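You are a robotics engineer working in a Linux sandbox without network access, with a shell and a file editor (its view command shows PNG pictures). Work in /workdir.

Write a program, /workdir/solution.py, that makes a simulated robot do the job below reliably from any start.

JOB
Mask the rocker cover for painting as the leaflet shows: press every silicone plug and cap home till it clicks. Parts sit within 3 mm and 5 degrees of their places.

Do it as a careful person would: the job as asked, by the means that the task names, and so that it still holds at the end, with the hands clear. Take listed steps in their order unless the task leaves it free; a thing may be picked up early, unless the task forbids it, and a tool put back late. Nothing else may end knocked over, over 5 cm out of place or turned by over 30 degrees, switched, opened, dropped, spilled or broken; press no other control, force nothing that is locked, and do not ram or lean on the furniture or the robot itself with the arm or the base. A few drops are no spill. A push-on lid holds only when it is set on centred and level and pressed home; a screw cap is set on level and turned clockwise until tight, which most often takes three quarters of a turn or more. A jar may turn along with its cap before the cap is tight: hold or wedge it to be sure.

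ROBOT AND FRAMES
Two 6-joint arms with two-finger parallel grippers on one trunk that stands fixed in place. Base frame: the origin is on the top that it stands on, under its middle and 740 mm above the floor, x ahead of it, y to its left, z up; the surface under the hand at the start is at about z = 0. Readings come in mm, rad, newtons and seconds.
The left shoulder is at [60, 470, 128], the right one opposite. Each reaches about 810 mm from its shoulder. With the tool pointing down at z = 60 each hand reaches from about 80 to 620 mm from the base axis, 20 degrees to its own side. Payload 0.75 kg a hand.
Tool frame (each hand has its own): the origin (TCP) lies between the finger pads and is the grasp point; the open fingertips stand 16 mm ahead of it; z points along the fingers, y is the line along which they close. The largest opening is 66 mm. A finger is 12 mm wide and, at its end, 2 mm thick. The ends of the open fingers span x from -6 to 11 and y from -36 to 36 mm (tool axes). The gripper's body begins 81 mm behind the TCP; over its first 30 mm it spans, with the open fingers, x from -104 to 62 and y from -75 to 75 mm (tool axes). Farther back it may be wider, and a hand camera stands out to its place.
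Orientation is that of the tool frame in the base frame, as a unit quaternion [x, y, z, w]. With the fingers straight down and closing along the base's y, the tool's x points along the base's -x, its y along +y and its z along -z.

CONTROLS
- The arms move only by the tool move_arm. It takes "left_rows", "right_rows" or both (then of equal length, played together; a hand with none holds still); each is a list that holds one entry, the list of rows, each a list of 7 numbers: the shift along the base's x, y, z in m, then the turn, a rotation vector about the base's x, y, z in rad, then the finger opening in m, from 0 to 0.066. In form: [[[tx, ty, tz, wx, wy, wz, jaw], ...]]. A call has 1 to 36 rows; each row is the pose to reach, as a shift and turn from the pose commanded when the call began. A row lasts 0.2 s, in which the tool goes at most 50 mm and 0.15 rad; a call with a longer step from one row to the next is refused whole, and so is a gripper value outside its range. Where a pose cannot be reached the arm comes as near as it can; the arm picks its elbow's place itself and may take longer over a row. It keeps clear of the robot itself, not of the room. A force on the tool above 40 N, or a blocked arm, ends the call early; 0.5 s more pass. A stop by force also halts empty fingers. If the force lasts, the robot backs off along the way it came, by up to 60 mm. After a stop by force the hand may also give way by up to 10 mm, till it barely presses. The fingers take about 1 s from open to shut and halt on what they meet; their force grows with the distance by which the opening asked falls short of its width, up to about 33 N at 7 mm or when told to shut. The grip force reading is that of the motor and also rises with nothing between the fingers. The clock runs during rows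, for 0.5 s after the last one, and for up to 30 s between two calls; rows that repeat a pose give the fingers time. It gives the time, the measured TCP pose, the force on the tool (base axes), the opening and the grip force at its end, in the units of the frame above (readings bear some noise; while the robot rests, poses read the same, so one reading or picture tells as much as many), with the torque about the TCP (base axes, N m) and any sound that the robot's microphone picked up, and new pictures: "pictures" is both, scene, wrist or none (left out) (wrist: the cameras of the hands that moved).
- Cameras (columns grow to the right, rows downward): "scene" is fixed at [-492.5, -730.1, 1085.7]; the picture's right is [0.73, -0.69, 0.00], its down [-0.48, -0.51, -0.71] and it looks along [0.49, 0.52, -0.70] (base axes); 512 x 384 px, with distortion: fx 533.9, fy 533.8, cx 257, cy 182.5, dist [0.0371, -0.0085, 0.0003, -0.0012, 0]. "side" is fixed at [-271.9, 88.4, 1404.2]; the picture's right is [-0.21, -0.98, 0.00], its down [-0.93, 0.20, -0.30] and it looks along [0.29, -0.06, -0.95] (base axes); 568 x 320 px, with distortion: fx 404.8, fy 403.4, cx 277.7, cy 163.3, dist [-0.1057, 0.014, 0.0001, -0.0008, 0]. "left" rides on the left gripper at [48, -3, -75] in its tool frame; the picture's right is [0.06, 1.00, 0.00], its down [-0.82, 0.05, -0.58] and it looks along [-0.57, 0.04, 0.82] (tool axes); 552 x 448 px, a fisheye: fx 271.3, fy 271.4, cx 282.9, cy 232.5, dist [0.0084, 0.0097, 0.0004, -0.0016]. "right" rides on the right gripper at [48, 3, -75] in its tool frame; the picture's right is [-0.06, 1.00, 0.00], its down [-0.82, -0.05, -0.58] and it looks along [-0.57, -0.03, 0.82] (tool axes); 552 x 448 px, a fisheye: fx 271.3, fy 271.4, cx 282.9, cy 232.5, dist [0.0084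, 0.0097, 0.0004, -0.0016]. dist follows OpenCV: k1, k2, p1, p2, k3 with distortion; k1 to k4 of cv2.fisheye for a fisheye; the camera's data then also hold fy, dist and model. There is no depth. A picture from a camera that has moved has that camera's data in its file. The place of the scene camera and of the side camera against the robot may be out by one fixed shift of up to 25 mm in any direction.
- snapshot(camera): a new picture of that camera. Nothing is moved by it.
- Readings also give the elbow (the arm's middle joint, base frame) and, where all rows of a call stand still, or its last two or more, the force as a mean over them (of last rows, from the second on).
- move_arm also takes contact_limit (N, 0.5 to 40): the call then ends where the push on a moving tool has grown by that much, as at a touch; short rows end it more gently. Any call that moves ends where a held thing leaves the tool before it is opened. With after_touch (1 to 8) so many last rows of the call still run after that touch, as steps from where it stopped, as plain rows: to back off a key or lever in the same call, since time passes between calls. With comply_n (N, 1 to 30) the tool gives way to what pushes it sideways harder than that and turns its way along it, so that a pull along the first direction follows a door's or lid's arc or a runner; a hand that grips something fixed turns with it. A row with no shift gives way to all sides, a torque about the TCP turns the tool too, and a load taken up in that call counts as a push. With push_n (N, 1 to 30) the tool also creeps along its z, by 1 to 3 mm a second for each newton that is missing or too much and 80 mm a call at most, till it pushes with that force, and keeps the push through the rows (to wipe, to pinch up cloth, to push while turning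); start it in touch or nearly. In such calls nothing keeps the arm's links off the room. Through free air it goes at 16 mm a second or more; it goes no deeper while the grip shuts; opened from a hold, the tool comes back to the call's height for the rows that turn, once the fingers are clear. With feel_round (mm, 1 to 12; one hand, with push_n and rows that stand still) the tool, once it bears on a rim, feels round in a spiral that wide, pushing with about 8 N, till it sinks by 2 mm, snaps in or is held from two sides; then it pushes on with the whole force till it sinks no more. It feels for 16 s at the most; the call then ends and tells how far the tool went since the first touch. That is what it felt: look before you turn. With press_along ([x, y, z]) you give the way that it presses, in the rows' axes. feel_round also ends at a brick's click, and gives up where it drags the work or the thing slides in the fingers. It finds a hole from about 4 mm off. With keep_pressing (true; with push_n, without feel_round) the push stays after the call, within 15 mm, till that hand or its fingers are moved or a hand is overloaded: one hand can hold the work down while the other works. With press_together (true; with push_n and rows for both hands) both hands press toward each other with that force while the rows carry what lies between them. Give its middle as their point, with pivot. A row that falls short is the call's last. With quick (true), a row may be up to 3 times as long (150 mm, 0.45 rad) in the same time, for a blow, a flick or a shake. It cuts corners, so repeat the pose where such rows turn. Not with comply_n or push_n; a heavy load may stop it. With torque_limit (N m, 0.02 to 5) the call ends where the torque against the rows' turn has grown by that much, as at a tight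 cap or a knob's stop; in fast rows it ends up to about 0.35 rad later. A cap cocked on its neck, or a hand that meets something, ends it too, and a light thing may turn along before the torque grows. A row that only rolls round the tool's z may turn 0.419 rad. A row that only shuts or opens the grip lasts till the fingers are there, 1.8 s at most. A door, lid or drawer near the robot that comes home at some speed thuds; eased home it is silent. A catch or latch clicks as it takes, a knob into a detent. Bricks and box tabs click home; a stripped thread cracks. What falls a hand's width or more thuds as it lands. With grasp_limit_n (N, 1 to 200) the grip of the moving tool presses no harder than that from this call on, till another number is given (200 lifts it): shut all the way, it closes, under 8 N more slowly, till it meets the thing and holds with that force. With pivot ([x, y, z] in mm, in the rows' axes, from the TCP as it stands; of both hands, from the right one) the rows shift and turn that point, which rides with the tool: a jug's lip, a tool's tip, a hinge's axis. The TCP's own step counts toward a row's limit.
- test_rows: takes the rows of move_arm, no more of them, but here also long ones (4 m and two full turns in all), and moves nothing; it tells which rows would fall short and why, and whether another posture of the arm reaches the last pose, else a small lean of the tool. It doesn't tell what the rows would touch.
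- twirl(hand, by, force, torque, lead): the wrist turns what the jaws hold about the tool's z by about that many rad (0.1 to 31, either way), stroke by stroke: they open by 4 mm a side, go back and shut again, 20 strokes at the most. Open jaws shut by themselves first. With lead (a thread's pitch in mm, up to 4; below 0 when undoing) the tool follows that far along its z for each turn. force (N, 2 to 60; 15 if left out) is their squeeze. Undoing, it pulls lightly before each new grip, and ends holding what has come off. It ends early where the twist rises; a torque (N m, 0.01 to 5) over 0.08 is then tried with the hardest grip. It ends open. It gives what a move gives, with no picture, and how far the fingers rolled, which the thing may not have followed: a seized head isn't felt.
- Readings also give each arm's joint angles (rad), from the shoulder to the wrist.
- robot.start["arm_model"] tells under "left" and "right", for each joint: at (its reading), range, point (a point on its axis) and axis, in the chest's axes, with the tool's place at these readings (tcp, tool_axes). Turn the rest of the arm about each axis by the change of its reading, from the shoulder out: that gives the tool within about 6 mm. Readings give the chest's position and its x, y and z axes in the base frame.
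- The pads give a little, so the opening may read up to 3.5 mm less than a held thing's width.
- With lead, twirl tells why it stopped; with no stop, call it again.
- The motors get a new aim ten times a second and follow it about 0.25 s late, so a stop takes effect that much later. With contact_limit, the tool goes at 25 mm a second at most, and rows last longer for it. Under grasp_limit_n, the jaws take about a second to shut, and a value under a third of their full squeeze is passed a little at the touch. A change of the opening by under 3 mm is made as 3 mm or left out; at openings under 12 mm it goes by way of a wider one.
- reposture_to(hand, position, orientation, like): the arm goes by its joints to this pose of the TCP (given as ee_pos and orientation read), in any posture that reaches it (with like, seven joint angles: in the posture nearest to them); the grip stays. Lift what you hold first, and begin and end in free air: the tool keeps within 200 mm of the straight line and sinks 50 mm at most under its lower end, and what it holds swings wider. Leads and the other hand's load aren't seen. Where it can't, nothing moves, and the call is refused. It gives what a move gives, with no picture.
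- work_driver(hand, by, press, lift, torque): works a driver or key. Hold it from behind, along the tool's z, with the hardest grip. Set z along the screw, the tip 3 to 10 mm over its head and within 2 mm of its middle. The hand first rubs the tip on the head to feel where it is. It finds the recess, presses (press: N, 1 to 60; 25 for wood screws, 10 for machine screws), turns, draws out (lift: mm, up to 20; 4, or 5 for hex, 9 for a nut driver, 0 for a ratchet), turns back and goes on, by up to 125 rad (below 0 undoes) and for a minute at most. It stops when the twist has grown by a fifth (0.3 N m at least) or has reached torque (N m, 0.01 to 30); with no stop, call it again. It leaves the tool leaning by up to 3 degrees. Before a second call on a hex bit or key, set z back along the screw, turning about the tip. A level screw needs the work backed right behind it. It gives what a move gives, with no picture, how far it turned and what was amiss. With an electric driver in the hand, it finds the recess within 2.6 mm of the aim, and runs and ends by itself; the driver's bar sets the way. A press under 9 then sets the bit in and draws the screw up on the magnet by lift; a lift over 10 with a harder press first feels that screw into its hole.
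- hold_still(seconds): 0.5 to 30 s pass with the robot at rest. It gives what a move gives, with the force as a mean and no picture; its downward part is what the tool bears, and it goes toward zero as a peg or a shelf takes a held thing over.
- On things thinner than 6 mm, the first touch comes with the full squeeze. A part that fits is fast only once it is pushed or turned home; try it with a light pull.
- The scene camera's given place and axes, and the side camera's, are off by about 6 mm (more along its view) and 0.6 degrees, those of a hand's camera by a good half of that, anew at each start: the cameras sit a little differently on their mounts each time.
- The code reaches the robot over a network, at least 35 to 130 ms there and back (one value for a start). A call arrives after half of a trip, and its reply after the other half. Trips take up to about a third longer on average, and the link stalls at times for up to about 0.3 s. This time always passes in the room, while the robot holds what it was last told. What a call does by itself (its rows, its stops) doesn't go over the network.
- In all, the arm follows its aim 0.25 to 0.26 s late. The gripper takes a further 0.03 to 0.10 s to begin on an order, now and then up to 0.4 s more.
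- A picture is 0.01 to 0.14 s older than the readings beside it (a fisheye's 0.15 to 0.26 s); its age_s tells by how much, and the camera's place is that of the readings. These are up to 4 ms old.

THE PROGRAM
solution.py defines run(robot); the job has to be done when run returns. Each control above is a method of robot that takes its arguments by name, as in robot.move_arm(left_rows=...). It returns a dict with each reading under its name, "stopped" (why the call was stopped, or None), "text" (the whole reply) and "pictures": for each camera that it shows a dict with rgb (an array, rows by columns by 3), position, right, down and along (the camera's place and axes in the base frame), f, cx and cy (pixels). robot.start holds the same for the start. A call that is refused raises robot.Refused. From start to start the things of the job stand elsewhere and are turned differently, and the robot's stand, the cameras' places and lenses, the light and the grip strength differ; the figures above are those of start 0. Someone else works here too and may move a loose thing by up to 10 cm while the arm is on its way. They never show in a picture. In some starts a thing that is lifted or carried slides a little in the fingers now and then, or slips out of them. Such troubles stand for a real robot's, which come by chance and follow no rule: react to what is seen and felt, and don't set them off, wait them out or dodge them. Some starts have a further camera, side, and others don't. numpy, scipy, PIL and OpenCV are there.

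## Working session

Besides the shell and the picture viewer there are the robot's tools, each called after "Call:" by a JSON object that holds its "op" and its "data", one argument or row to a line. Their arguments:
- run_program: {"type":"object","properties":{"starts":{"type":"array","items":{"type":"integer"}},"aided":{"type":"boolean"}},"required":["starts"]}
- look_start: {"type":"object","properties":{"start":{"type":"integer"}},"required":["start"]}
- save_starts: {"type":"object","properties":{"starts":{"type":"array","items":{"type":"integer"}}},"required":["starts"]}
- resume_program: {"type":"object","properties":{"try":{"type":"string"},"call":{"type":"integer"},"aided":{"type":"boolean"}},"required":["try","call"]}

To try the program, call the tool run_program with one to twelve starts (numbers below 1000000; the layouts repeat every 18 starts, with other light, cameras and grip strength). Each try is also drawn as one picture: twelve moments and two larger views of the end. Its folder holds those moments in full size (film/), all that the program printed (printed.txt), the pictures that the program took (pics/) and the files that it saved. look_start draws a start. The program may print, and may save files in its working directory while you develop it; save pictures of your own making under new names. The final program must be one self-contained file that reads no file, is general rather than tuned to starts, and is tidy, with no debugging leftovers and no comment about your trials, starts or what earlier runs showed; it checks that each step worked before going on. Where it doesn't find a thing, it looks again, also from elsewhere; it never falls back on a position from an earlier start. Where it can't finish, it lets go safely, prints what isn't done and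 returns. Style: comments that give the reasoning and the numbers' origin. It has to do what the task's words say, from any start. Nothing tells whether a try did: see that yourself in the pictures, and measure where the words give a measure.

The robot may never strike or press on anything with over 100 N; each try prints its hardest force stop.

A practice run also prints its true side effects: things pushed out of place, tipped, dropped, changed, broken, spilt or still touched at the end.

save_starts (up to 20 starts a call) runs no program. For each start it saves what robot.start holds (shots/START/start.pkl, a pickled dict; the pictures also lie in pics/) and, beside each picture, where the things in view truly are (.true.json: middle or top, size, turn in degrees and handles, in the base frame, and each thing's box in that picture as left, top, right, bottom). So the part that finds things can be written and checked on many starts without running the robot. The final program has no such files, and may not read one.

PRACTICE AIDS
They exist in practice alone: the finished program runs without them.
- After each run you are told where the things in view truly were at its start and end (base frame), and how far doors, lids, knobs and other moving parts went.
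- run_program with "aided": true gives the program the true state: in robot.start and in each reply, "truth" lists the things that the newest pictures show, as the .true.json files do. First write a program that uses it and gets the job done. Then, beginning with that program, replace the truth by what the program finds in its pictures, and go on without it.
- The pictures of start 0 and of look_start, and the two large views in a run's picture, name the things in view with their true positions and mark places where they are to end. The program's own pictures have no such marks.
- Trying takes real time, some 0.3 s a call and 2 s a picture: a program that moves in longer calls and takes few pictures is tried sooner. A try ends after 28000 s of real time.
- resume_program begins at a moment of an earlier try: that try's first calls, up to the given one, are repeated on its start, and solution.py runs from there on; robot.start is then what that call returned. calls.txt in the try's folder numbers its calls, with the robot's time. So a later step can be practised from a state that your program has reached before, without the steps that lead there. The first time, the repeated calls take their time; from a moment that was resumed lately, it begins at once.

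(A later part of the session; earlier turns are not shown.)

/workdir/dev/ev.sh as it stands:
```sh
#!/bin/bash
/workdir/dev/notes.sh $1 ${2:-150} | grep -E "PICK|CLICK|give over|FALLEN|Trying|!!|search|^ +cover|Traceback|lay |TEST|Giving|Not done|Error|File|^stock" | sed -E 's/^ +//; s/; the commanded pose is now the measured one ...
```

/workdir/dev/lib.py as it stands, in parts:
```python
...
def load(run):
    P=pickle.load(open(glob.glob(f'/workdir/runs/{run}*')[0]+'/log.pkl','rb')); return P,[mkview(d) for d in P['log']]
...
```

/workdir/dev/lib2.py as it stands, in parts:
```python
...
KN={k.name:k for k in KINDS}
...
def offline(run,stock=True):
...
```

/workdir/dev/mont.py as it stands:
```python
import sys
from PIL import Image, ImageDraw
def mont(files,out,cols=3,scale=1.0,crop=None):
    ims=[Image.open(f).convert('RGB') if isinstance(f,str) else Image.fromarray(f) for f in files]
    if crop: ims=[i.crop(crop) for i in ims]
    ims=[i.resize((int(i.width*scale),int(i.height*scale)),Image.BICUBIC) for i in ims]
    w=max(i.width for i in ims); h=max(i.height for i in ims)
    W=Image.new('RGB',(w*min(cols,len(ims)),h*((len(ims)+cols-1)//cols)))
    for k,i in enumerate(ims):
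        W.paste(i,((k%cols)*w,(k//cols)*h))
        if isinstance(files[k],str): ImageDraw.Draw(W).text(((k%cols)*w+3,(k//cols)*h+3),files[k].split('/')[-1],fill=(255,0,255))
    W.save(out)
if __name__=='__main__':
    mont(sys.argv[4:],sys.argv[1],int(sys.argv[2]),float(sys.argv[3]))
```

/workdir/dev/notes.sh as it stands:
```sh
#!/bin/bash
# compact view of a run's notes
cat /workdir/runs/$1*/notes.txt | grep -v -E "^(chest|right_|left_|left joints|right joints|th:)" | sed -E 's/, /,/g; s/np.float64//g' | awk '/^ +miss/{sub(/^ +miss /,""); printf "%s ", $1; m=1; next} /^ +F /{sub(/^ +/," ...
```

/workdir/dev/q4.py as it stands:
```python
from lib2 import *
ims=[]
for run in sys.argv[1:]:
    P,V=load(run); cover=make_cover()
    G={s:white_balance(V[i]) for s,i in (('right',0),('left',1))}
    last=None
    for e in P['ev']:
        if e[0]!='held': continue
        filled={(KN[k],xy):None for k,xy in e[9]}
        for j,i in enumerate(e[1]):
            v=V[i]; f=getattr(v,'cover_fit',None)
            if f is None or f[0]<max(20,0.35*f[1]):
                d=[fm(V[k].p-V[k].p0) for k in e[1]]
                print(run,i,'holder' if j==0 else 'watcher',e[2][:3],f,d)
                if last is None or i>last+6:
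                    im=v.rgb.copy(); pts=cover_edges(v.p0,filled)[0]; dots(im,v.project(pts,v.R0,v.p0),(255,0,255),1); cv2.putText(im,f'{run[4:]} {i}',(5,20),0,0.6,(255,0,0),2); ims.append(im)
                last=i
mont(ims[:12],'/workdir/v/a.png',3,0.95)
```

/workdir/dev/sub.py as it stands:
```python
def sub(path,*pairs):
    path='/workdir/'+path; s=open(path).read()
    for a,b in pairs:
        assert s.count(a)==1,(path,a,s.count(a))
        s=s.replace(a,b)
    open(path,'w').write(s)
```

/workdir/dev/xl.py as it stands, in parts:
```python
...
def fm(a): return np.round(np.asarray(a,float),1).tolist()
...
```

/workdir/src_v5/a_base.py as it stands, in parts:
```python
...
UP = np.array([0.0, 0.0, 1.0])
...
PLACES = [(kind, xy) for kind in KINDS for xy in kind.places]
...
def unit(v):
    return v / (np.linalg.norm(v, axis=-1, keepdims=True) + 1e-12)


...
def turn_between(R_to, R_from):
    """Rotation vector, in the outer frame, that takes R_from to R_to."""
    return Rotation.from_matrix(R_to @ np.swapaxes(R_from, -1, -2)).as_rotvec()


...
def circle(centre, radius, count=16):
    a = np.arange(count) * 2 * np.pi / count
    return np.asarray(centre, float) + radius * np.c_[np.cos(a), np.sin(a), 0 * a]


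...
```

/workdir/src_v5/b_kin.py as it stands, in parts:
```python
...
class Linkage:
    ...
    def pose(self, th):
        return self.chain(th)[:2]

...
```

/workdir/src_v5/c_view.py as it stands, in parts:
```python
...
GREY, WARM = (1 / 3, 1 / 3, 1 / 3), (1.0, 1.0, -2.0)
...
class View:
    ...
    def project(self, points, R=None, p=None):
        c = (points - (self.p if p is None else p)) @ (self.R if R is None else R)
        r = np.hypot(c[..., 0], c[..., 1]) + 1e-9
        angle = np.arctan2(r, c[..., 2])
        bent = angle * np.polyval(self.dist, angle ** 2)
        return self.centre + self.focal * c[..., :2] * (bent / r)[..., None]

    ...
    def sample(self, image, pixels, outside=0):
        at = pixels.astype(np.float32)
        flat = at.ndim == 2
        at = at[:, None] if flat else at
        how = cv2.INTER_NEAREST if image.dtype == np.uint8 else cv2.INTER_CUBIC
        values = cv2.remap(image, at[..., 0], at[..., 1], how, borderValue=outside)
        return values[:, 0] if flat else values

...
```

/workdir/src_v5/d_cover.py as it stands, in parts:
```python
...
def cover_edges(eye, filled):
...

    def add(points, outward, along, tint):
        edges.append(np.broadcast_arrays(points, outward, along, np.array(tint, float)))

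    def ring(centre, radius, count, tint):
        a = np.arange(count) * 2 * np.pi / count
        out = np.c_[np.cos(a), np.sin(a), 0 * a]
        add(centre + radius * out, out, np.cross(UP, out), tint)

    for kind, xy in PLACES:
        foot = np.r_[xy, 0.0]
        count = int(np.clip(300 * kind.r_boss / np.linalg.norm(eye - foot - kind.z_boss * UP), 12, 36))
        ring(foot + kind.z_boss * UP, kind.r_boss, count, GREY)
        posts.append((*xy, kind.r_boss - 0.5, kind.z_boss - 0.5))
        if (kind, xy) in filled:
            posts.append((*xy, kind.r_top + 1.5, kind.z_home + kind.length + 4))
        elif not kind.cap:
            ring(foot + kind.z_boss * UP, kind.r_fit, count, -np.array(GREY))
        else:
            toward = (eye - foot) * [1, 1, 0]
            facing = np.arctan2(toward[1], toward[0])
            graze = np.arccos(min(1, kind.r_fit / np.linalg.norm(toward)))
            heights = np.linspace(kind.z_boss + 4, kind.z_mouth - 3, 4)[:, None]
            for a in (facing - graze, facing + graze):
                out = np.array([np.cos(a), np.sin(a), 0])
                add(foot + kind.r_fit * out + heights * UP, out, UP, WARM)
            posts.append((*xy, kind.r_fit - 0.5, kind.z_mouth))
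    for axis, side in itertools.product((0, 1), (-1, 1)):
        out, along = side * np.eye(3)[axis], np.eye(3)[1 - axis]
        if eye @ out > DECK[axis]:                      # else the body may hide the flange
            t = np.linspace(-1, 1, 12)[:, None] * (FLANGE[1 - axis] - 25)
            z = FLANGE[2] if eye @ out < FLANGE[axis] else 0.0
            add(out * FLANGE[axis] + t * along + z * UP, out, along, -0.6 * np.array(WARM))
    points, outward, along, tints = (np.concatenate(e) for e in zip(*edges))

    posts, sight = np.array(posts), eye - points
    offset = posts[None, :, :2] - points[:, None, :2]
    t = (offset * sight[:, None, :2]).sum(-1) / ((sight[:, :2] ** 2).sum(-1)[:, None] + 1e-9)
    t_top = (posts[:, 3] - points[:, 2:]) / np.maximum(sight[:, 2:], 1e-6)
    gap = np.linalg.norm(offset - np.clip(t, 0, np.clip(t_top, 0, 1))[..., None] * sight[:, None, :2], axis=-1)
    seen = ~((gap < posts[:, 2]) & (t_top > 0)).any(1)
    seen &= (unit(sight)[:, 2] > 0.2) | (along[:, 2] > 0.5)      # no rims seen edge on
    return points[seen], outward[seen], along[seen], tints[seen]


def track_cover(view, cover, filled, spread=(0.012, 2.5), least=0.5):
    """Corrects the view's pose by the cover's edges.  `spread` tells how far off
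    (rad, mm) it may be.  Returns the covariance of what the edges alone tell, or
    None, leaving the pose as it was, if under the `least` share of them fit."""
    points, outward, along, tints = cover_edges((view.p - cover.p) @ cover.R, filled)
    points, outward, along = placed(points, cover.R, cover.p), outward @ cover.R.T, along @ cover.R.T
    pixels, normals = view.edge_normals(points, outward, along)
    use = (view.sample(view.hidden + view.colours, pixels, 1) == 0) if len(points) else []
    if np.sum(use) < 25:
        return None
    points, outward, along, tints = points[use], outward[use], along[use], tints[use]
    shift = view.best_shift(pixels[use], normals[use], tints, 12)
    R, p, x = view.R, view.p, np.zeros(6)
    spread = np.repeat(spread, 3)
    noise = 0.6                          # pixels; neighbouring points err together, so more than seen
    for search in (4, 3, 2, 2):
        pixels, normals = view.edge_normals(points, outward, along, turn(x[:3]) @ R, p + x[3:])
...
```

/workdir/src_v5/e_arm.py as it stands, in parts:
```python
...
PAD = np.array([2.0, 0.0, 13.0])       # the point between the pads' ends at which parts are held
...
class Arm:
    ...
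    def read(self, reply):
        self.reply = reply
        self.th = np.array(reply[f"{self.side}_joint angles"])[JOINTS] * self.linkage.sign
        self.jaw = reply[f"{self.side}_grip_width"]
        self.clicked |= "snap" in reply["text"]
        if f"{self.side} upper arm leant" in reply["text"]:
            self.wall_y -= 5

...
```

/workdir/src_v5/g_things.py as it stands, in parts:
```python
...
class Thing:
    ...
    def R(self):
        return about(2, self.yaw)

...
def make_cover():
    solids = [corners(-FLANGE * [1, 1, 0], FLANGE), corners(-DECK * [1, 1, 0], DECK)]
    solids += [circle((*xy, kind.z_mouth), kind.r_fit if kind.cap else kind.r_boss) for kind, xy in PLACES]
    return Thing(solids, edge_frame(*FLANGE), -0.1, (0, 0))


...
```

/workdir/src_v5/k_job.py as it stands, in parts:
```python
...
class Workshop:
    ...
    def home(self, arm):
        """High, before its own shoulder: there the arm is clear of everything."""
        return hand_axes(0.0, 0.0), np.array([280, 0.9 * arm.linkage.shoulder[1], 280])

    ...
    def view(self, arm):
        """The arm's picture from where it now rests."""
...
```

```bash
cd /workdir; dev/ev.sh 039_start82 170; dev/ev.sh 039_start73 170; cat dev/state.py dev/mr.sh; ls dev
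```

```text
stock [('yel',(0.69)),('red',(0.85)),('red',(0.81)),('red',(0.76)),('blu',(0.81)),('blu',(0.79)),('blu',(0.69)),('blu',(0.63)),('ora',(0.86)),('ora',(0.8)),('gre',(0.87))
PICK yel t138 v28 cost 0.3 [-54.1,318.6,28.5] az1.00 -> (-44,120) l - lean 40 sup 0.61 d [-0.2,-0.7,-0.4] str 0 => ok
PICK red t193 v33 cost 0.1 [16.0,220.4,27.8] az1.00 -> (0,80) l - lean 15 sup 0.69 d [0.7,-1.0,-0.2] str 0 => ok
PICK red t246 v38 cost 0.1 [-54.6,247.7,27.5] az1.00 -> (0,0) l - lean 20 sup 0.72 d [-0.2,0.1,0.2] str 0 => ok
PICK red t298 v43 cost 0.3 [71.0,208.0,27.8] az1.00 -> (0,-80) l - lean 35 sup 0.68 d [0.0,-0.3,-0.7] str 0 => ok
PICK blu t367 v52 cost 0.7 [74.6,350.8,17.8] az0.14 -> (-48,40) l - lean -45 sup 0.74 d [-0.7,-1.2,-0.3] str 0
NOCLICK blue [-48.  40.]
Trying again: the fingertips cannot get at the blue.
Trying again: the fingertips cannot get at the blue.
Trying again: the fingertips cannot get at the blue.
PICK blu t439 v60 cost 0.2 [-48.7,39.1,60.4] az1.00 -> (-48,40) l - lean 30 sup 0.58 d [0.2,-0.0,-0.7] str 0
NOCLICK blue [-48.  40.]
Trying again: the fingertips cannot get at the blue.
Trying again: the fingertips cannot get at the blue.
Trying again: the fingertips cannot get at the blue.
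PICK blu t521 v68 cost 0.2 [-48.7,39.0,60.1] az1.00 -> (0,-132) r - lean 35 sup 0.62 d [-0.9,0.9,0.6] str 0 => ok
PICK blu t590 v75 cost 1.7 [124.2,251.1,5.8] az0.14 -> (-48,-40) l - lean 45 sup 0.72 d [-1.0,0.1,-0.5] str 0 => ok
PICK blu t648 v82 cost 4.5 [-2.1,265.2,17.8] az0.14 -> (-48,40) l l lean -5 sup 0.87 d [0.7,-0.4,-0.1] str 0
lay left 0.04 0.43 [216.5  338.18   5.77] [0.4  0.91 0.14]
PICK blu t694 v86 cost 1.1 [216.6,337.3,5.8] az0.14 -> (-48,-120) l - lean -35 sup 0.70 d [-0.1,0.3,-0.4] str 0 => ok
PICK blu t754 v93 cost 7.7 [-33.7,362.2,5.8] az0.14 -> (-48,40) l l lean -30 sup 0.81 d [-0.2,-0.4,-0.1] str 0
give over
search [-33.72 362.19   5.77]
search [-70. 390.   0.]
search [110. 390.   0.]
search [-70. 210.   0.]
search [110. 210.   0.]
search [260. 330.   0.]
search [-70.   0.   0.]
search [110.   0.   0.]
search [ -70. -210.    0.]
search [ 110. -210.    0.]
search [ 260. -330.    0.]
search [ -70. -390.    0.]
search [ 110. -390.    0.]
Giving up: no blue is to be found.
Not done: 1 of 4 of the blues.
Not done: 2 of 2 of the oranges.
Not done: 4 of 4 of the greens.

stock [('yel',(0.9)),('red',(0.83)),('red',(0.86)),('red',(0.81)),('blu',(0.82)),('blu',(0.83)),('blu',(0.84)),('blu',(0.66)),('ora',(0.87)),('ora',(0.88)),('gre',(0.92))
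PICK yel t134 v28 cost 6.8 [-117.3,340.0,16.1] az0.15 -> (-44,120) l l lean 34 sup 0.91 d [0.3,0.1,-0.4] str 0
lay left 0.1 0.31 [219.28 397.92  16.14] [0.55 0.82 0.15]
PICK yel t196 v32 cost 0.2 [219.6,398.4,16.1] az0.15 -> (-44,120) l - lean -45 sup 0.81 d [0.0,0.0,-1.6] str 0 => ok
PICK red t273 v41 cost 0.1 [-74.8,234.5,27.8] az1.00 -> (0,80) l - lean 15 sup 0.84 d [-0.2,0.8,-0.1] str 0 => ok
PICK red t331 v46 cost 0.1 [9.4,317.5,27.5] az1.00 -> (0,0) l - lean 20 sup 0.74 d [-0.3,0.2,-0.0] str 0 => ok
PICK red t392 v51 cost 0.4 [115.5,334.5,12.1] az0.15 -> (0,-80) l - lean -30 sup 0.87 d [0.4,-0.2,-0.9] str 0 => ok
PICK blu t458 v56 cost 2.3 [33.4,277.4,17.8] az0.14 -> (-48,40) l - lean 40 sup 0.89 d [-0.2,0.3,0.1] str 0 => ok
PICK blu t508 v61 cost 3.2 [121.8,275.9,5.8] az0.14 -> (-48,-40) l l lean 25 sup 0.91 d [1.2,-0.4,-0.4] str 0
lay left 0.01 0.4 [162.31 382.4    5.77] [0.43 0.89 0.14]
PICK blu t556 v65 cost 0.6 [161.3,381.9,5.8] az0.14 -> (0,-132) l - lean -40 sup 0.71 d [0.9,0.4,-0.6] str 0 => ok
PICK blu t622 v72 cost 3.3 [100.8,231.0,14.0] az-0.56 -> (-48,-40) l l lean 0 sup 0.87 d [-0.4,2.1,-0.3] str 0
lay left 0.1 0.53 [157.86 346.59   5.77] [-0.91 -0.38  0.14]
PICK blu t688 v76 cost 0.4 [156.7,348.7,5.8] az0.14 -> (-48,-40) l - lean -35 sup 0.84 d [0.1,-0.0,-0.8] str 0 => ok
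PICK blu t752 v83 cost 5.7 [1.6,195.7,12.3] az-0.38 -> (-48,-120) l l lean 10 sup 0.00 d [-0.0,-0.0,-0.0] str 246
give over
PICK blu t781 v88 cost 5.8 [-10.9,189.7,5.8] az0.14 -> (-48,-120) l l lean -10 sup 0.86 d [-0.1,0.2,-0.5] str 0
lay left 0.04 0.84 [234.9  368.94   5.77] [0.8  0.59 0.14]
PICK blu t837 v92 cost 2.0 [235.6,368.8,5.8] az0.14 -> (-48,-120) l - lean -35 sup 0.72 d [0.3,0.2,-0.6] str 0 => ok
PICK ora t924 v101 cost 1.0 [65.6,-181.9,9.2] az0.00 -> (48,-130) r - lean -35 sup 0.86 d [-0.8,-0.4,-0.1] str 0 => ok
PICK ora t996 v108 cost 4.3 [-46.3,-305.3,21.2] az0.00 -> (48,-85) r r lean 20 sup 0.80 d [-0.3,-0.6,0.8] str 0
lay right 0.04 0.42 [  92.04 -409.01    9.17] [0.43 0.9  0.  ]
PICK ora t1054 v112 cost 0.4 [90.4,-408.2,9.2] az0.00 -> (48,-85) r - lean -40 sup 0.92 d [-0.0,-0.2,-1.3] str 0 => ok
PICK gre t1130 v121 cost 2.6 [23.7,-322.1,17.9] az0.00 -> (50,122) r - lean 45 sup 0.89 d [-2.7,0.1,0.5] str 0
lay right 0.13 0.87 [ 232.44 -300.68    5.95] [-0.77  0.64  0.  ]
PICK gre t1272 v149 cost 0.7 [229.1,-303.4,5.9] az0.00 -> (50,122) r - lean -40 sup 0.88 d [0.1,0.5,-0.4] str 0
!! stopped in row 4 (right hand): the force on the tool passed its limit at 44 N (the readings are from after the stop) []
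NOCLICK green [ 50. 122.]
PICK gre t1383 v164 cost 0.7 [55.1,143.9,51.9] az0.00 -> (50,122) l - lean -45 sup 0.89 d [0.4,0.1,-0.7] str 0
Trying again: the green and its place are not to be seen together.
cover [-12.   2.  -0.] -0.01 [16.99 63.  ] => ok
PICK gre t1484 v176 cost 2.9 [-12.5,-294.8,17.9] az0.00 -> (4,134) r - lean -45 sup 0.90 d [-1.2,1.2,0.2] str 0 => ok
PICK gre t1546 v183 cost 3.4 [12.1,-188.5,5.9] az0.00 -> (48,-35) r r lean -5 sup 0.90 d [-0.5,-0.3,-0.1] str 0
lay right 0.0 0.71 [  92.99 -422.3     5.95] [0.72 0.7  0.  ]
PICK gre t1615 v187 cost 0.7 [91.6,-423.7,5.9] az0.00 -> (48,45) r - lean -40 sup 0.90 d [0.6,0.9,-0.2] str 0 => ok
PICK gre t1691 v200 cost 4.3 [34.8,-254.8,17.9] az0.00 -> (48,-35) r r lean -5 sup 0.89 d [0.3,2.0,1.5] str 0
lay right 0.02 0.73 [ 154.77 -413.72    5.95] [0.95 0.32 0.  ]
PICK gre t1744 v204 cost 0.7 [153.2,-415.6,5.9] az0.00 -> (48,-35) r - lean -40 sup 0.90 d [0.2,-0.3,-0.3] str 0 => ok
# python3 state.py RUN HELDVIEW -> dev/st.py with what a resumed experiment needs
from lib2 import *
import base64,zlib
P,V=load(sys.argv[1]); i=int(sys.argv[2])
e=[e for e in P['ev'] if e[0]=='held' and e[1][0]==i][0]
S=dict(model=P['start']['arm_model'],chest=P['start']['chest position'],cal={s:dict(x=c['x'],mount=c['mount']) for s,c in P['cal'].items()},th=V[i].th,side=V[i].side,kind=e[2],centre=e[5],axis=e[6],home=e[7],filled=e[9],gains={v.side:v.gains for v in V[3:]})
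open('st.py','w').write('import base64,zlib\nST=pickle.loads(zlib.decompress(base64.b64decode(%r)))\n'%base64.b64encode(zlib.compress(pickle.dumps(S))))
#!/bin/bash
cd /workdir; cat src/[a-y]_*.py dev/xl.py dev/st.py dev/r0.py dev/$1.py > solution.py
b1.py
b2.py
b3.py
ba0.py
ba1.py
ba2.py
ba7.pkl
ba7b.pkl
bf.pkl
cov0.py
e1.py
e10.py
e11.py
e12.py
e13.py
e14.py
e15.py
e16.py
e17.py
e18.py
e19.py
e1v.py
e2.py
e2v.py
e3.py
e3v.py
e4.py
e5.py
e6.py
e7.py
e8.py
e9.py
ev.sh
explib.py
fing0.py
fing1.py
fing2.py
fr0.py
g1.py
g2.py
g3.py
g4.py
geo.py
h1.py
h2.py
h3.py
h4.py
h5.py
h6.py
k1.py
k2.py
k3.py
kin0.py
kin1.py
lib.py
lib2.py
m1.py
m2.py
m3.py
m4.py
m5.py
mk.sh
mont.py
mr.sh
notes.sh
p1.py
p2.py
p3.py
p4.py
p5.py
p6.py
p7.py
pr.sh
q1.py
q2.py
q3.py
q4.py
q5.py
q6.py
q7.py
r0.py
s1.py
s2.py
s3.py
s4.py
s5.py
s6.py
st.py
state.py
sub.py
t1.py
t9.py
truth.pkl
v7.pkl
w1.py
w10.py
w11.py
w12.py
w13.py
w2.py
w3.py
w4.py
w5.py
w6.py
w7.py
w8.py
w9.py
xl.py
```

```bash
cd /workdir; dev/notes.sh 039_start73 170 | awk '/PICK gre t1130/,/PICK gre t1484/' | grep -v "miss" | head -90; grep -h "boards" runs/03[29]*/notes.txt | tr ' ' '\n' | grep / | awk -F/ '$2>=30{printf "%.2f\n",$1/$2}' | sort -n | awk '{a[NR]=$1} END{for(i=1;i<=25;i++) printf "%s ",a[i]; print "... n",NR,"med",a[int(NR/2)]}'
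```

```text
PICK gre t1130 v121 cost 2.6 [23.7,-322.1,17.9] az0.00 -> (50,122) r - lean 45 sup 0.89 d [-2.7,0.1,0.5] str 0
  boards 0/0 6/10 -2/5
[-0.1,-0.0,-0.4] [-0.2,0.3,-0.3] 
    jaw 10.6 20.8
    over right 0.0 2.71 [-45.47 288.  ] 1.48
  held v122 [(29,48),(90,129)] sup [0.37 0.7 ] tip [-2.6,-1.3,64.5] tilt [1.6,0.9] chg [-0.8,-0.6,1.5] [0.7,-0.5]
[-0.4,0.5,-6.2] [-0.5,2.2,2.3] [0.0,0.1,0.6] 
  held v124 [(34,71),(70,111)] sup [0.44 0.69] tip [-0.6,0.5,18.2] tilt [-0.0,-0.5] chg [-0.6,0.6,-1.7] [-0.2,-0.5]
F -1 [-1.2,3.5,15.6] [-1.6,-0.9,2.6] 11.8   | 
  held v126 [(35,60),(68,110)] sup [0.52 0.69] tip [1.3,-0.0,18.2] tilt [-3.7,7.6] chg [2.3,-3.3,0.2] [-3.3,8.1]
[0.5,-1.6,-0.0] [0.3,-0.8,0.6] [-0.9,0.5,1.9] [-0.2,-1.3,-2.4] 
  held v128 [(35,56),(73,113)] sup [0.59 0.71] tip [-1.3,-1.5,17.8] tilt [0.0,0.9] chg [-0.7,0.5,0.3] [-0.0,0.5]
[-0.0,1.7,1.7] [-1.4,-1.4,-1.7] [-0.6,-0.1,-0.4] [1.6,-0.5,-1.0] 
  held v130 [(34,56),(75,112)] sup [0.65 0.7 ] tip [-0.7,-0.9,20.9] tilt [0.4,1.2] chg [0.7,-0.2,0.8] [0.2,0.2]
[0.2,0.5,-1.4] 
  held v132 [(34,56),(77,110)] sup [0.64 0.7 ] tip [-0.3,-0.7,21.4] tilt [0.2,1.5] chg [-0.1,-0.2,-0.4] [-0.0,0.2]
F -1 [-0.4,2.9,15.8] [-1.8,-2.2,1.0] 11.8   | 
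  held v134 [(31,53),(69,108)] sup [0.39 0.6 ] tip [1.0,0.7,19.0] tilt [-0.8,4.3] chg [0.3,-1.8,0.5] [-0.9,2.7]
[-1.2,-2.1,-1.4] [0.1,-1.6,-1.5] [0.5,0.6,1.1] [0.7,1.1,1.8] 
  held v136 [(31,56),(74,112)] sup [0.55 0.62] tip [1.3,-0.5,21.6] tilt [-0.3,2.3] chg [0.5,-0.8,0.3] [-0.6,2.5]
[0.7,0.5,-0.7] [0.3,-0.9,-2.5] [0.1,1.8,2.1] [-0.1,1.0,0.9] 
  held v138 [(35,57),(66,110)] sup [0.62 0.61] tip [-0.2,0.0,21.6] tilt [-0.1,1.7] chg [-0.5,0.0,-0.5] [-0.4,1.9]
F -1 [0.9,3.1,17.8] [-1.3,-2.1,3.8] 11.5   | 
  held v140 [(29,50),(64,107)] sup [0.51 0.65] tip [1.2,3.7,20.9] tilt [-1.0,4.3] chg [0.9,-1.0,0.7] [-0.9,2.7]
[-3.0,-0.6,-2.1] [-4.1,0.9,0.7] [-1.2,2.2,2.1] [-1.9,1.1,0.4] 
  held v142 [(33,55),(72,107)] sup [0.64 0.69] tip [2.9,-1.2,20.3] tilt [-0.8,2.0] chg [1.3,-0.4,0.7] [-0.4,1.9]
[-2.0,-1.8,-7.2] [-0.6,-0.8,-4.4] 
  held v144 [(26,45),(67,105)] sup [0.58 0.69] tip [3.1,-0.1,23.9] tilt [-1.0,0.7] chg [2.5,-0.9,-1.0] [-0.7,1.3]
[0.5,1.8,2.6] [0.3,0.3,1.0] 
    lay right 0.13 0.87 [ 232.44 -300.68    5.95] [-0.77  0.64  0.  ]
  boards 0/0 16/35 2/10
  costs [[2.8,2.8,2.8,2.8],[3.9,4.1,3.8,3.8],[4.4,4.5,4.3,4.3],[0.7,1.3,0.7,0.7]]
PICK gre t1272 v149 cost 0.7 [229.1,-303.4,5.9] az0.00 -> (50,122) r - lean -40 sup 0.88 d [0.1,0.5,-0.4] str 0
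  boards 0/0 3/5 2/6
[-0.8,1.1,0.0] [0.5,0.4,1.3] [0.3,-0.3,0.0] 
    jaw 10.4 20.8
    over right 0.01 2.49 [ 50.32 104.  ] 1.56
  held v150 [(7,58),(84,129)] sup [0.36 0.68] tip [6.8,-6.9,61.3] tilt [0.7,2.6] chg [4.1,-5.1,1.0] [0.1,0.4]
[1.0,-2.1,-3.4] [-0.4,0.6,1.2] [0.5,-0.6,-0.1] [-0.5,0.3,0.8] 
  held v152 [(7,91),(75,118)] sup [0.56 0.54] tip [0.4,0.2,27.1] tilt [-0.1,0.2] chg [-0.1,0.5,-1.1] [-0.0,0.3]
[0.3,0.0,0.7] 
  held v154 [(11,97),(74,113)] sup [0.57 0.53] tip [-0.2,-0.1,19.6] tilt [-0.1,0.7] chg [0.2,-0.1,-0.3] [-0.1,0.2]
F -1 [0.9,1.2,16.7] [-2.7,-3.5,3.3] 11.8   | 
  held v156 [(5,94),(73,111)] sup [0.51 0.53] tip [-0.2,-2.5,18.6] tilt [0.6,1.6] chg [-0.6,-0.8,1.6] [0.8,0.3]
[-1.1,-1.6,-3.7] [-0.4,0.8,-0.2] [0.2,-0.5,-1.7] [0.8,0.2,-0.3] 
  held v158 [(7,100),(74,115)] sup [0.52 0.46] tip [-0.9,0.3,20.8] tilt [0.3,0.2] chg [-0.1,0.2,-0.3] [0.5,0.2]
F -1 [0.6,1.0,8.6] [0.3,4.2,0.3] 11.5   | F 0 [0.3,2.7,8.6] [2.3,4.2,12.2] 10.9   | F [6.0,0.0,0.0,-0.5,-4.0] [0.3,2.4,8.4] [2.6,7.3,20.8] 10.9   | F [10.0,0.0,0.0,-0.9,-
  !! stopped in row 4 (right hand): the force on the tool passed its limit at 44 N (the readings are from after the stop); the commanded pose is now the measured one []
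F [19.0,0.0,0.0,-1.5,-8.0] [0.2,1.8,8.1] [-1.8,-1.1,0.2] 10.9 stopped in row 4 (right hand): the force on the tool passed its limit at 44 N (the readings are from after t
    NOCLICK green stud cap [ 50. 122.]
  boards 25/43 5/28 17/29
  end gre v163 sup 0.74 sign 1 facing 0.91 dark 0.98 uneven 0.02
  costs [[2.8,2.8,2.8,2.8],[3.9,4.1,3.8,3.8],[4.4,4.5,4.3,4.3],[0.7,0.7,0.7,0.7]]
PICK gre t1383 v164 cost 0.7 [55.1,143.9,51.9] az0.00 -> (50,122) l - lean -45 sup 0.89 d [0.4,0.1,-0.7] str 0
  boards 7/12 0/0 7/12
[0.0,-0.7,0.5] [0.1,0.6,-1.4] 
    jaw 10.4 20.8
    over left 0.0 2.47 [ 45.56 208.  ] 1.81
  held v165 [(19,147),(9,89)] sup [0.6  0.68] tip [2.5,0.9,61.0] tilt [-0.4,-1.0] chg [1.3,0.2,1.5] [-0.7,0.4]
Trying again: the green stud cap and its place are not to be seen together.
    cover [-12.   2.  -0.] -0.01 [16.99 63.  ]
    over left 0.0 2.28 [ 45.56 240.  ] 2.19
  held v170 [(81,128),(73,125)] sup [0.59 0.78] tip [-1.3,1.2,60.9] tilt [-1.1,-0.8] chg [-2.7,2.1,-0.3] [-0.3,-0.5]
[0.9,-0.3,-2.5] [0.9,-1.2,1.2] [-0.2,-0.4,1.1] 
  held v172 [(55,102),(72,123)] sup [0.58 0.59] tip [0.9,1.1,19.5] tilt [-1.4,-1.0] chg [0.8,0.7,0.1] [-0.4,-0.0]
[-0.1,1.3,-0.1] [-0.2,0.4,-0.0] 
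  held v174 [(62,109),(65,122)] sup [0.57 0.6 ] tip [-0.3,-0.6,20.2] tilt [-0.7,0.1] chg [-0.5,-0.2,-0.3] [-0.4,0.0]
F -1 [0.2,-0.3,8.2] [-0.9,-0.3,1.2] 11.2   | F 0 [0.4,0.1,1.2] [-6.6,11.8,8.1] 10.6   | F [6.0,0.0,0.0,-0.5,-0.1] [0.2,0.5,-0.1] [-1.4,7.5,14.2] 10.6  SNAP | 
    CLICK green stud cap [ 50. 122.]
  costs [[2.9,2.8,2.8],[3.7,3.4,3.4],[4.6,4.3,4.3]]
PICK gre t1484 v176 cost 2.9 [-12.5,-294.8,17.9] az0.00 -> (4,134) r - lean -45 sup 0.90 d [-1.2,1.2,0.2] str 0
-0.47 -0.36 -0.33 -0.33 -0.31 -0.30 -0.23 -0.21 -0.20 -0.19 -0.18 -0.17 -0.16 -0.09 -0.05 -0.00 0.00 0.03 0.09 0.13 0.15 0.17 0.18 0.18 0.19 ... n 130 med 0.45
```

```bash
cd /workdir/dev; python3 q4.py 039_start73 039_start82 | head -50; cat h6.py
```

```text
039_start73 95 holder blu (24, 73) [[0.0, 0.0, 0.0], [-0.3, -1.8, -1.0]]
039_start73 150 holder gre (7, 58) [[0.0, 0.0, 0.0], [5.1, 3.0, -0.5]]
039_start73 152 holder gre (7, 91) [[0.0, 0.0, 0.0], [4.0, 3.1, -0.5]]
039_start73 154 holder gre (11, 97) [[0.0, 0.0, 0.0], [4.3, 3.1, -0.2]]
039_start73 156 holder gre (5, 94) [[0.0, 0.0, 0.0], [4.0, 3.1, -0.0]]
039_start73 158 holder gre (7, 100) [[0.0, 0.0, 0.0], [3.8, 3.2, 0.1]]
039_start73 165 holder gre (19, 147) [[0.0, 0.0, 0.0], [0.0, 0.0, 0.0]]
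039_start73 166 watcher gre (9, 89) [[0.0, 0.0, 0.0], [0.0, 0.0, 0.0]]
039_start73 179 holder gre (14, 59) [[0.0, 0.0, 0.0], [-3.2, 3.1, -1.1]]
039_start73 181 holder gre (15, 59) [[0.0, 0.0, 0.0], [-3.4, 3.1, -1.3]]
039_start82 89 holder blu (29, 84) [[0.0, 0.0, 0.0], [1.2, -1.0, -1.7]]
from lib2 import *
P,V=load(sys.argv[1]); ims=[]
for v in V: v.contours={}
for e in P['ev']:
    if e[0]=='held' and e[1][0] in [int(a) for a in sys.argv[2:]]:
        k=KN[e[2]]; fit=Part(k,e[5],e[6])
        for i in e[1]:
            v=V[i]; half=int(26*271/np.linalg.norm(v.p-fit.centre)); z=max(1,round(230/half))
            im,f=crop(v,v.project(fit.centre),half,z); im=np.clip(im*(1.5 if im.mean()<90 else 1.0),0,255).astype(np.uint8)
            sil=silhouette(fit.outline(),v.p)+v.p; cv2.polylines(im,[np.round(f(v.project(sil))*16).astype(np.int32)],True,(255,0,255),1,cv2.LINE_AA,4)
            dots(im,f(v.project(v.p+100*v.contour(k)[0])),(0,255,255),1.2)
            dots(im,f(v.project(circle(e[7]+(k.z_mouth-k.z_home)*UP,k.r_fit,30))),(255,255,0),1)
            for c in cv2.findContours(v.hidden,cv2.RETR_LIST,cv2.CHAIN_APPROX_NONE)[0]: dots(im,f(c[::2,0].astype(float)),(255,255,255),0.7)
            ims+= [cv2.resize(im,(460,460))]; print(i,fm(v.p-fit.centre))
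mont(ims,'/workdir/v/a.png',2)
```

View /workdir/v/a.png

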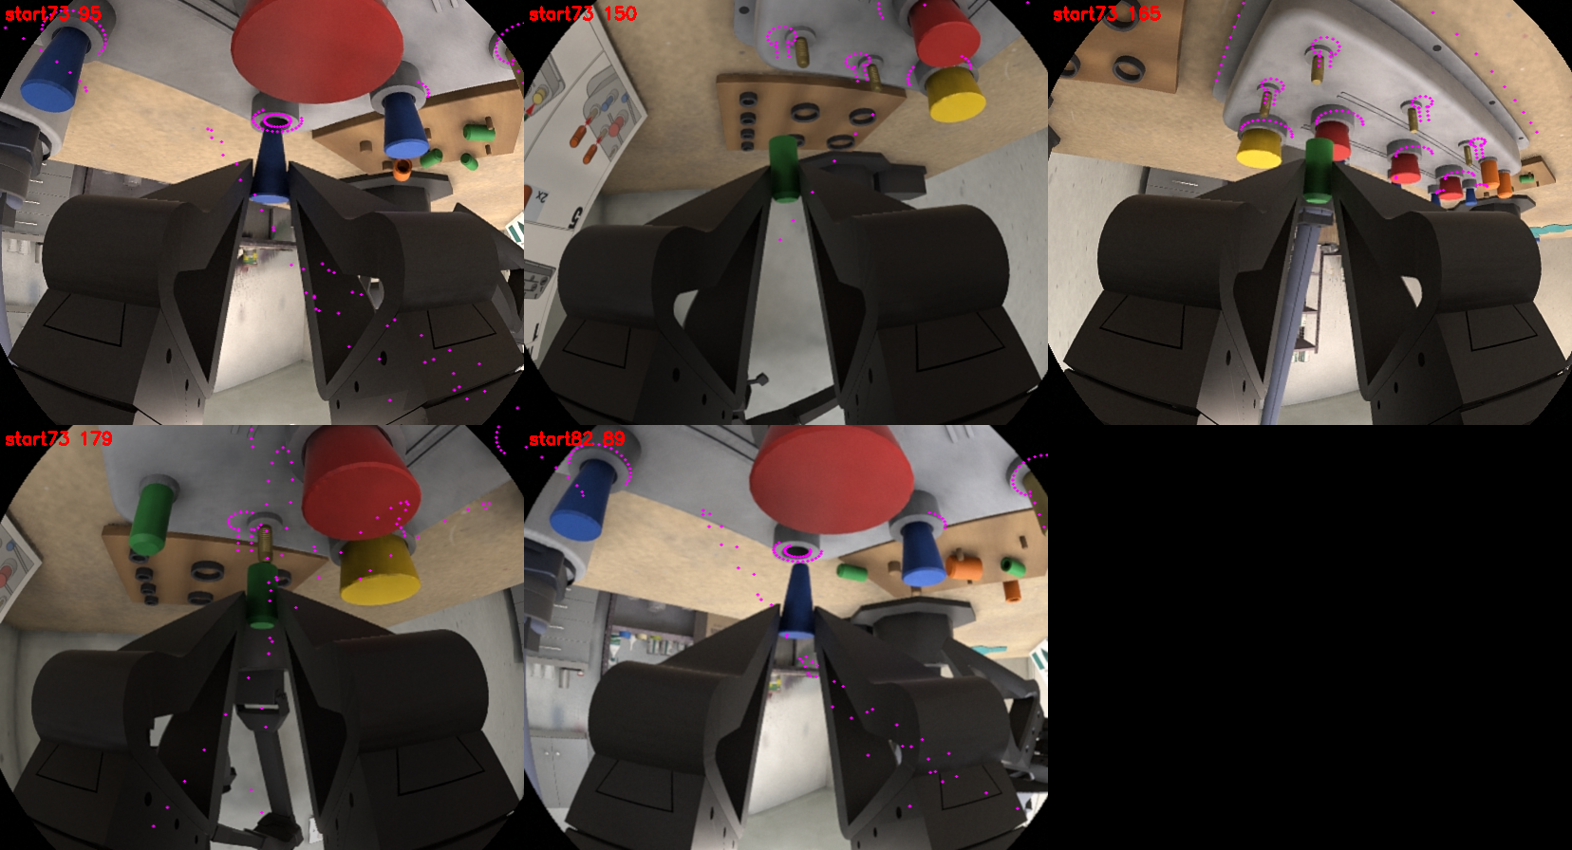

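```bash
cd /workdir/dev; cat > f1.py <<'EOF'
from sub import sub
sub('src/c_view.py',("""        bent = angle * np.polyval(self.dist, angle ** 2)
        return self.centre""","""        bent = angle * np.polyval(self.dist, np.minimum(angle, 1.3) ** 2)      # the lens's formula holds only so far
        return self.centre"""))
sub('src/d_cover.py',("""    def add(points, outward, along, tint):
        edges.append(np.broadcast_arrays(points, outward, along, np.array(tint, float)))

    def ring(centre, radius, count, tint):
        a = np.arange(count) * 2 * np.pi / count
        out = np.c_[np.cos(a), np.sin(a), 0 * a]
        add(centre + radius * out, out, np.cross(UP, out), tint)
""","""    def add(points, outward, along, tint):
        edges.append(np.broadcast_arrays(points, outward, along, np.array(tint, float)))

    def ring(centre, radius, count, tint):
        out = circle((0, 0, 0), 1.0, count)
        add(centre + radius * out, out, np.cross(UP, out), tint)

    def flanks(foot, heights, radii, tint):
        \"\"\"The two lines at which the sight grazes an upright cone.\"\"\"
        toward, slope = eye - foot, (radii[1] - radii[0]) / (heights[1] - heights[0])
        graze = np.arccos(np.clip(np.interp(0, (0, 1), (radii[0] + slope * (eye[2] - heights[0]),) * 2) / np.hypot(*toward[:2]), -1, 1))
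        for a in np.arctan2(toward[1], toward[0]) + np.array([-graze, graze]):
            out = np.array([np.cos(a), np.sin(a), 0])
            add(foot + np.linspace(*(np.outer(radii, out) + np.outer(heights, UP)), 4), out, UP + slope * out, tint)
"""),
("""            posts.append((*xy, kind.r_top + 1.5, kind.z_home + kind.length + 4))
""","""            heights = np.array([kind.z_boss + 3, kind.z_home + kind.length - 4])
            flanks(foot, heights, np.interp(heights - kind.z_home, (0, kind.length - kind.chamfer), (kind.r_tip, kind.r_top)),
                   np.multiply(kind.tint, 0.5))
            posts.append((*xy, kind.r_top + 1.5, kind.z_home + kind.length + 4))
"""),
("""            toward = (eye - foot) * [1, 1, 0]
            facing = np.arctan2(toward[1], toward[0])
            graze = np.arccos(min(1, kind.r_fit / np.linalg.norm(toward)))
            heights = np.linspace(kind.z_boss + 4, kind.z_mouth - 3, 4)[:, None]
            for a in (facing - graze, facing + graze):
                out = np.array([np.cos(a), np.sin(a), 0])
                add(foot + kind.r_fit * out + heights * UP, out, UP, WARM)
""","""            flanks(foot, (kind.z_boss + 4, kind.z_mouth - 3), (kind.r_fit, kind.r_fit), WARM)
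"""),
("""    seen = ~((gap < posts[:, 2]) & (t_top > 0)).any(1)
    seen &= (unit(sight)[:, 2] > 0.2) | (along[:, 2] > 0.5)      # no rims seen edge on
""","""    flank = along[:, 2] > 0.5
    own = flank[:, None] & (np.linalg.norm(offset, axis=-1) < posts[:, 2])
    seen = ~((gap < posts[:, 2]) & (t_top > 0) & ~own).any(1)
    seen &= flank | (unit(sight)[:, 2] > 0.2)                    # no rims seen edge on
"""),
("""    use = (view.sample(view.hidden + view.colours, pixels, 1) == 0) if len(points) else []
""","""    if len(points) < 25:
        return None
    on_part = np.abs(tints[:, 0] - tints[:, 1]) > 0       # the cover's own edges are told by brightness or warmth
    use = (view.sample(view.hidden, pixels, 1) == 0) & (on_part | (view.sample(view.colours, pixels) == 0))
"""))
sub('src/d_cover.py',("np.interp(0, (0, 1), (radii[0] + slope * (eye[2] - heights[0]),) * 2) / np.hypot(*toward[:2])","(radii[0] + slope * (eye[2] - heights[0])) / np.hypot(*toward[:2])"))
EOF
python3 f1.py; cat > q8.py <<'EOF'
from lib2 import *
old={}
exec(open('/workdir/src_v5/d_cover.py').read(),globals()|{},old)
G0=dict(globals()); exec(open('/workdir/src_v5/d_cover.py').read(),G0)
rows=[]
for run in sys.argv[1:]:
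    P,V=load(run); cover=make_cover()
    for e in P['ev']:
        if e[0]!='held': continue
        filled={(KN[k],xy):None for k,xy in e[9]}; home=e[7]
        if min(np.linalg.norm(home[:2]-xy) for k,xy in PLACES)>0.1: continue
        o=[]
        for j,i in enumerate(e[1]):
            v=V[i]
            for f in (G0['track_cover'],track_cover):
                v.R,v.p=v.R0,v.p0; v.cover_fit=(0,0)
                ok=f(v,cover,filled,least=0.35) is not None
                at=home+15*UP; sh=v.R0@v.R.T@(at-v.p)+v.p0-at
                o.append([ok,*v.cover_fit,*sh,turn_between(v.R0,v.R)[2]/D])
        rows.append((run,e[1][0],e[2][:3],np.array(o,float)))
        if not np.array(o)[:,0].all() or np.abs(np.array(o)[:,3:5]).max()>2.5: print(run[4:],e[1][0],e[2][:3],' | '.join('%d %d/%d %s %.1f'%(*r[:3],fm(r[3:6]),r[6]) for r in o))
A=np.array([r[3] for r in rows]); print(len(A),'tracked',A[:,:,0].mean(0),'share',(A[:,:,1]/np.maximum(1,A[:,:,2])).mean(0))
ok=A[:,:,0].all(1)
print('old-new rms holder',np.sqrt(((A[ok,0,3:6]-A[ok,1,3:6])**2).mean(0)),'watcher',np.sqrt(((A[ok,2,3:6]-A[ok,3,3:6])**2).mean(0)))
for n in range(4): print(n,np.percentile(np.linalg.norm(A[ok,n,3:5],axis=1),[50,75,90,97]),np.percentile(np.abs(A[ok,n,6]),[50,90]))
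EOF
python3 q8.py 039_start73 039_start82 032_start56 032_start63 028_start42 | cut -c1-220
```

```text
start73 144 gre 1 26/45 [-3.5, 1.2, 0.0] -0.4 | 1 32/56 [-3.6, 1.3, -0.1] -0.4 | 1 67/105 [-3.4, 1.4, -0.0] 0.0 | 1 89/144 [-3.3, 1.6, 0.1] 0.1
start73 150 gre 0 6/53 [0.0, -0.0, -0.0] 0.0 | 0 6/67 [0.0, -0.0, -0.0] 0.0 | 1 84/129 [-8.3, -0.9, 1.0] -1.2 | 1 141/191 [-8.5, -1.1, 0.9] -1.1
start73 152 gre 0 5/66 [0.0, -0.0, -0.0] 0.0 | 0 5/79 [0.0, -0.0, -0.0] 0.0 | 1 75/118 [-7.2, -1.2, 1.1] -1.1 | 1 98/158 [-7.3, -1.3, 1.0] -1.1
start73 154 gre 0 9/66 [0.0, 0.0, -0.0] 0.0 | 0 9/78 [0.0, 0.0, -0.0] 0.0 | 1 74/113 [-7.3, -1.4, 0.9] -1.1 | 1 97/145 [-7.1, -1.3, 1.0] -1.1
start73 156 gre 0 6/66 [0.0, -0.0, -0.0] 0.0 | 0 6/77 [0.0, -0.0, -0.0] 0.0 | 1 73/111 [-7.0, -1.5, 0.8] -1.1 | 1 98/145 [-6.9, -1.4, 0.9] -1.1
start73 158 gre 0 10/66 [0.0, 0.0, 0.0] 0.0 | 0 10/77 [0.0, 0.0, 0.0] 0.0 | 1 74/115 [-6.7, -1.6, 0.8] -1.1 | 1 99/146 [-6.6, -1.5, 0.9] -1.1
start73 165 gre 0 19/147 [0.0, 0.0, 0.0] 0.0 | 1 150/207 [-9.0, -0.8, 0.1] -1.1 | 0 11/75 [0.0, 0.0, 0.0] 0.0 | 1 60/98 [-7.9, 1.0, 2.3] -1.0
start82 63 blu 1 91/165 [-1.4, -0.6, 0.4] -0.1 | 1 107/188 [-1.4, -0.6, 0.4] -0.0 | 1 85/145 [-0.6, 3.0, 4.2] 0.1 | 1 104/171 [-0.5, 3.2, 4.1] 0.1
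start82 91 blu 0 18/47 [0.0, 0.0, -0.0] 0.0 | 1 37/69 [-0.5, -0.7, 0.5] 0.0 | 1 70/108 [-0.9, 1.1, 1.3] 0.0 | 1 79/119 [-0.9, 1.2, 1.3] 0.1
start56 250 ora 1 50/70 [1.3, 1.0, -0.6] 0.1 | 1 63/90 [1.3, 1.0, -0.5] 0.0 | 1 49/82 [0.4, 2.5, -4.2] -0.0 | 1 78/111 [0.4, 2.5, -4.1] -0.0
start56 367 gre 1 29/56 [0.5, 2.4, 2.3] -0.1 | 1 36/69 [0.5, 2.7, 2.0] -0.1 | 1 83/146 [-0.9, 1.2, -0.6] 0.2 | 1 124/200 [-0.9, 1.3, -0.6] 0.2
start56 395 gre 0 8/29 [0.0, 0.0, -0.0] 0.0 | 0 18/50 [0.0, 0.0, -0.0] 0.0 | 1 44/73 [-0.8, 1.1, 0.4] -0.0 | 1 64/101 [-0.7, 1.1, 0.5] 0.0
start56 397 gre 0 10/29 [0.0, 0.0, -0.0] 0.0 | 1 21/50 [-0.1, 2.0, 1.6] -0.1 | 1 46/74 [-0.7, 0.9, 0.2] -0.0 | 1 65/103 [-0.5, 1.1, 0.4] -0.0
start56 399 gre 0 10/27 [0.0, 0.0, -0.0] 0.0 | 1 21/48 [-0.6, 2.2, 1.4] -0.0 | 1 46/74 [-0.7, 0.9, 0.1] -0.0 | 1 66/103 [-0.5, 1.2, 0.4] -0.0
start56 401 gre 0 8/26 [-0.0, 0.0, 0.0] 0.0 | 1 21/48 [-0.2, 1.7, 0.9] -0.1 | 1 46/74 [-0.6, 1.1, 0.1] -0.0 | 1 70/103 [-0.5, 1.2, 0.2] -0.0
start56 403 gre 0 7/26 [-0.0, 0.0, -0.0] 0.0 | 0 19/47 [-0.0, 0.0, -0.0] 0.0 | 1 48/74 [-0.8, 0.9, -0.2] 0.0 | 1 67/103 [-0.5, 1.3, 0.1] -0.0
start56 405 gre 0 8/26 [0.0, 0.0, 0.0] 0.0 | 0 19/48 [0.0, 0.0, 0.0] 0.0 | 1 46/74 [-0.8, 1.0, -0.1] -0.0 | 1 68/102 [-0.6, 1.2, 0.1] -0.0
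start63 48 red 1 174/221 [0.7, -1.7, 0.4] 0.0 | 1 180/229 [0.7, -1.7, 0.4] 0.0 | 1 211/388 [-0.1, 2.8, 1.4] 0.1 | 1 227/404 [-0.0, 2.9, 1.4] 0.0
start63 151 gre 0 14/29 [-0.0, -0.0, 0.0] 0.0 | 1 31/53 [-0.7, 1.4, 0.6] -0.0 | 1 44/69 [0.7, 0.4, 1.6] -0.1 | 1 65/105 [1.0, 0.7, 1.8] -0.2
start63 153 gre 0 5/28 [0.0, 0.0, 0.0] 0.0 | 1 25/51 [-0.8, 1.4, 0.3] -0.0 | 1 42/69 [1.0, 0.4, 1.2] -0.0 | 1 65/105 [1.3, 0.6, 1.3] -0.1
start42 155 gre 0 0/0 [-0.0, 0.0, 0.0] 0.0 | 0 16/32 [-0.0, 0.0, 0.0] 0.0 | 1 56/92 [-1.0, -0.1, -0.4] -0.2 | 1 106/156 [-0.9, -0.1, -0.4] -0.2
start42 157 gre 0 0/0 [-0.0, 0.0, 0.0] 0.0 | 0 16/35 [-0.0, 0.0, 0.0] 0.0 | 1 59/92 [-1.3, -0.0, -0.6] -0.1 | 1 110/158 [-1.1, 0.1, -0.5] -0.2
start42 159 gre 0 0/0 [0.0, -0.0, 0.0] 0.0 | 0 14/33 [0.0, -0.0, 0.0] 0.0 | 1 56/93 [-1.4, 0.2, -0.7] -0.1 | 1 101/157 [-1.1, 0.4, -0.6] -0.2
start42 161 gre 0 0/0 [-0.0, 0.0, -0.0] 0.0 | 0 15/35 [-0.0, 0.0, -0.0] 0.0 | 1 57/93 [-1.5, 0.2, -1.0] -0.1 | 1 110/162 [-1.3, 0.4, -0.8] -0.2
307 tracked [0.94 0.96 1.   1.  ] share [0.6  0.64 0.61 0.68]
old-new rms holder [0.08 0.19 0.19] watcher [0.15 0.26 0.22]
0 [1.09 1.42 1.74 2.13] [0.11 0.29]
1 [1.14 1.46 1.84 2.17] [0.1  0.22]
2 [1.58 1.9  2.2  2.53] [0.12 0.32]
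3 [1.49 1.84 2.15 2.48] [0.12 0.24]
```

```bash
cd /workdir/dev; cat q1.py; python3 q1.py 039_start73 124 125 132 133 144 145; cat > q9.py <<'EOF'
from lib2 import *
P,V=load('039_start73')
t0,t1=V[124].t,V[145].t
W,_=offline('039_start73',False); A=W.arms[1]
for k,o in P['moves']:
    if t0<=o['t']<=t1 and 'right_rows' in k:
        A.read(o); R,p=A.pose(); print('%.1f'%o['t'],len(k['right_rows'][0]),fm(p+R@PAD),np.round(A.th,3),fm(o['right_ft_force']),o['right_wrist_torque'])
EOF
python3 q9.py
```

```text
from lib2 import *
P,V=load(sys.argv[1]); idx=[int(a) for a in sys.argv[2:]]
mont([V[i].rgb for i in idx],'/workdir/v/a.png',3,0.9)
```

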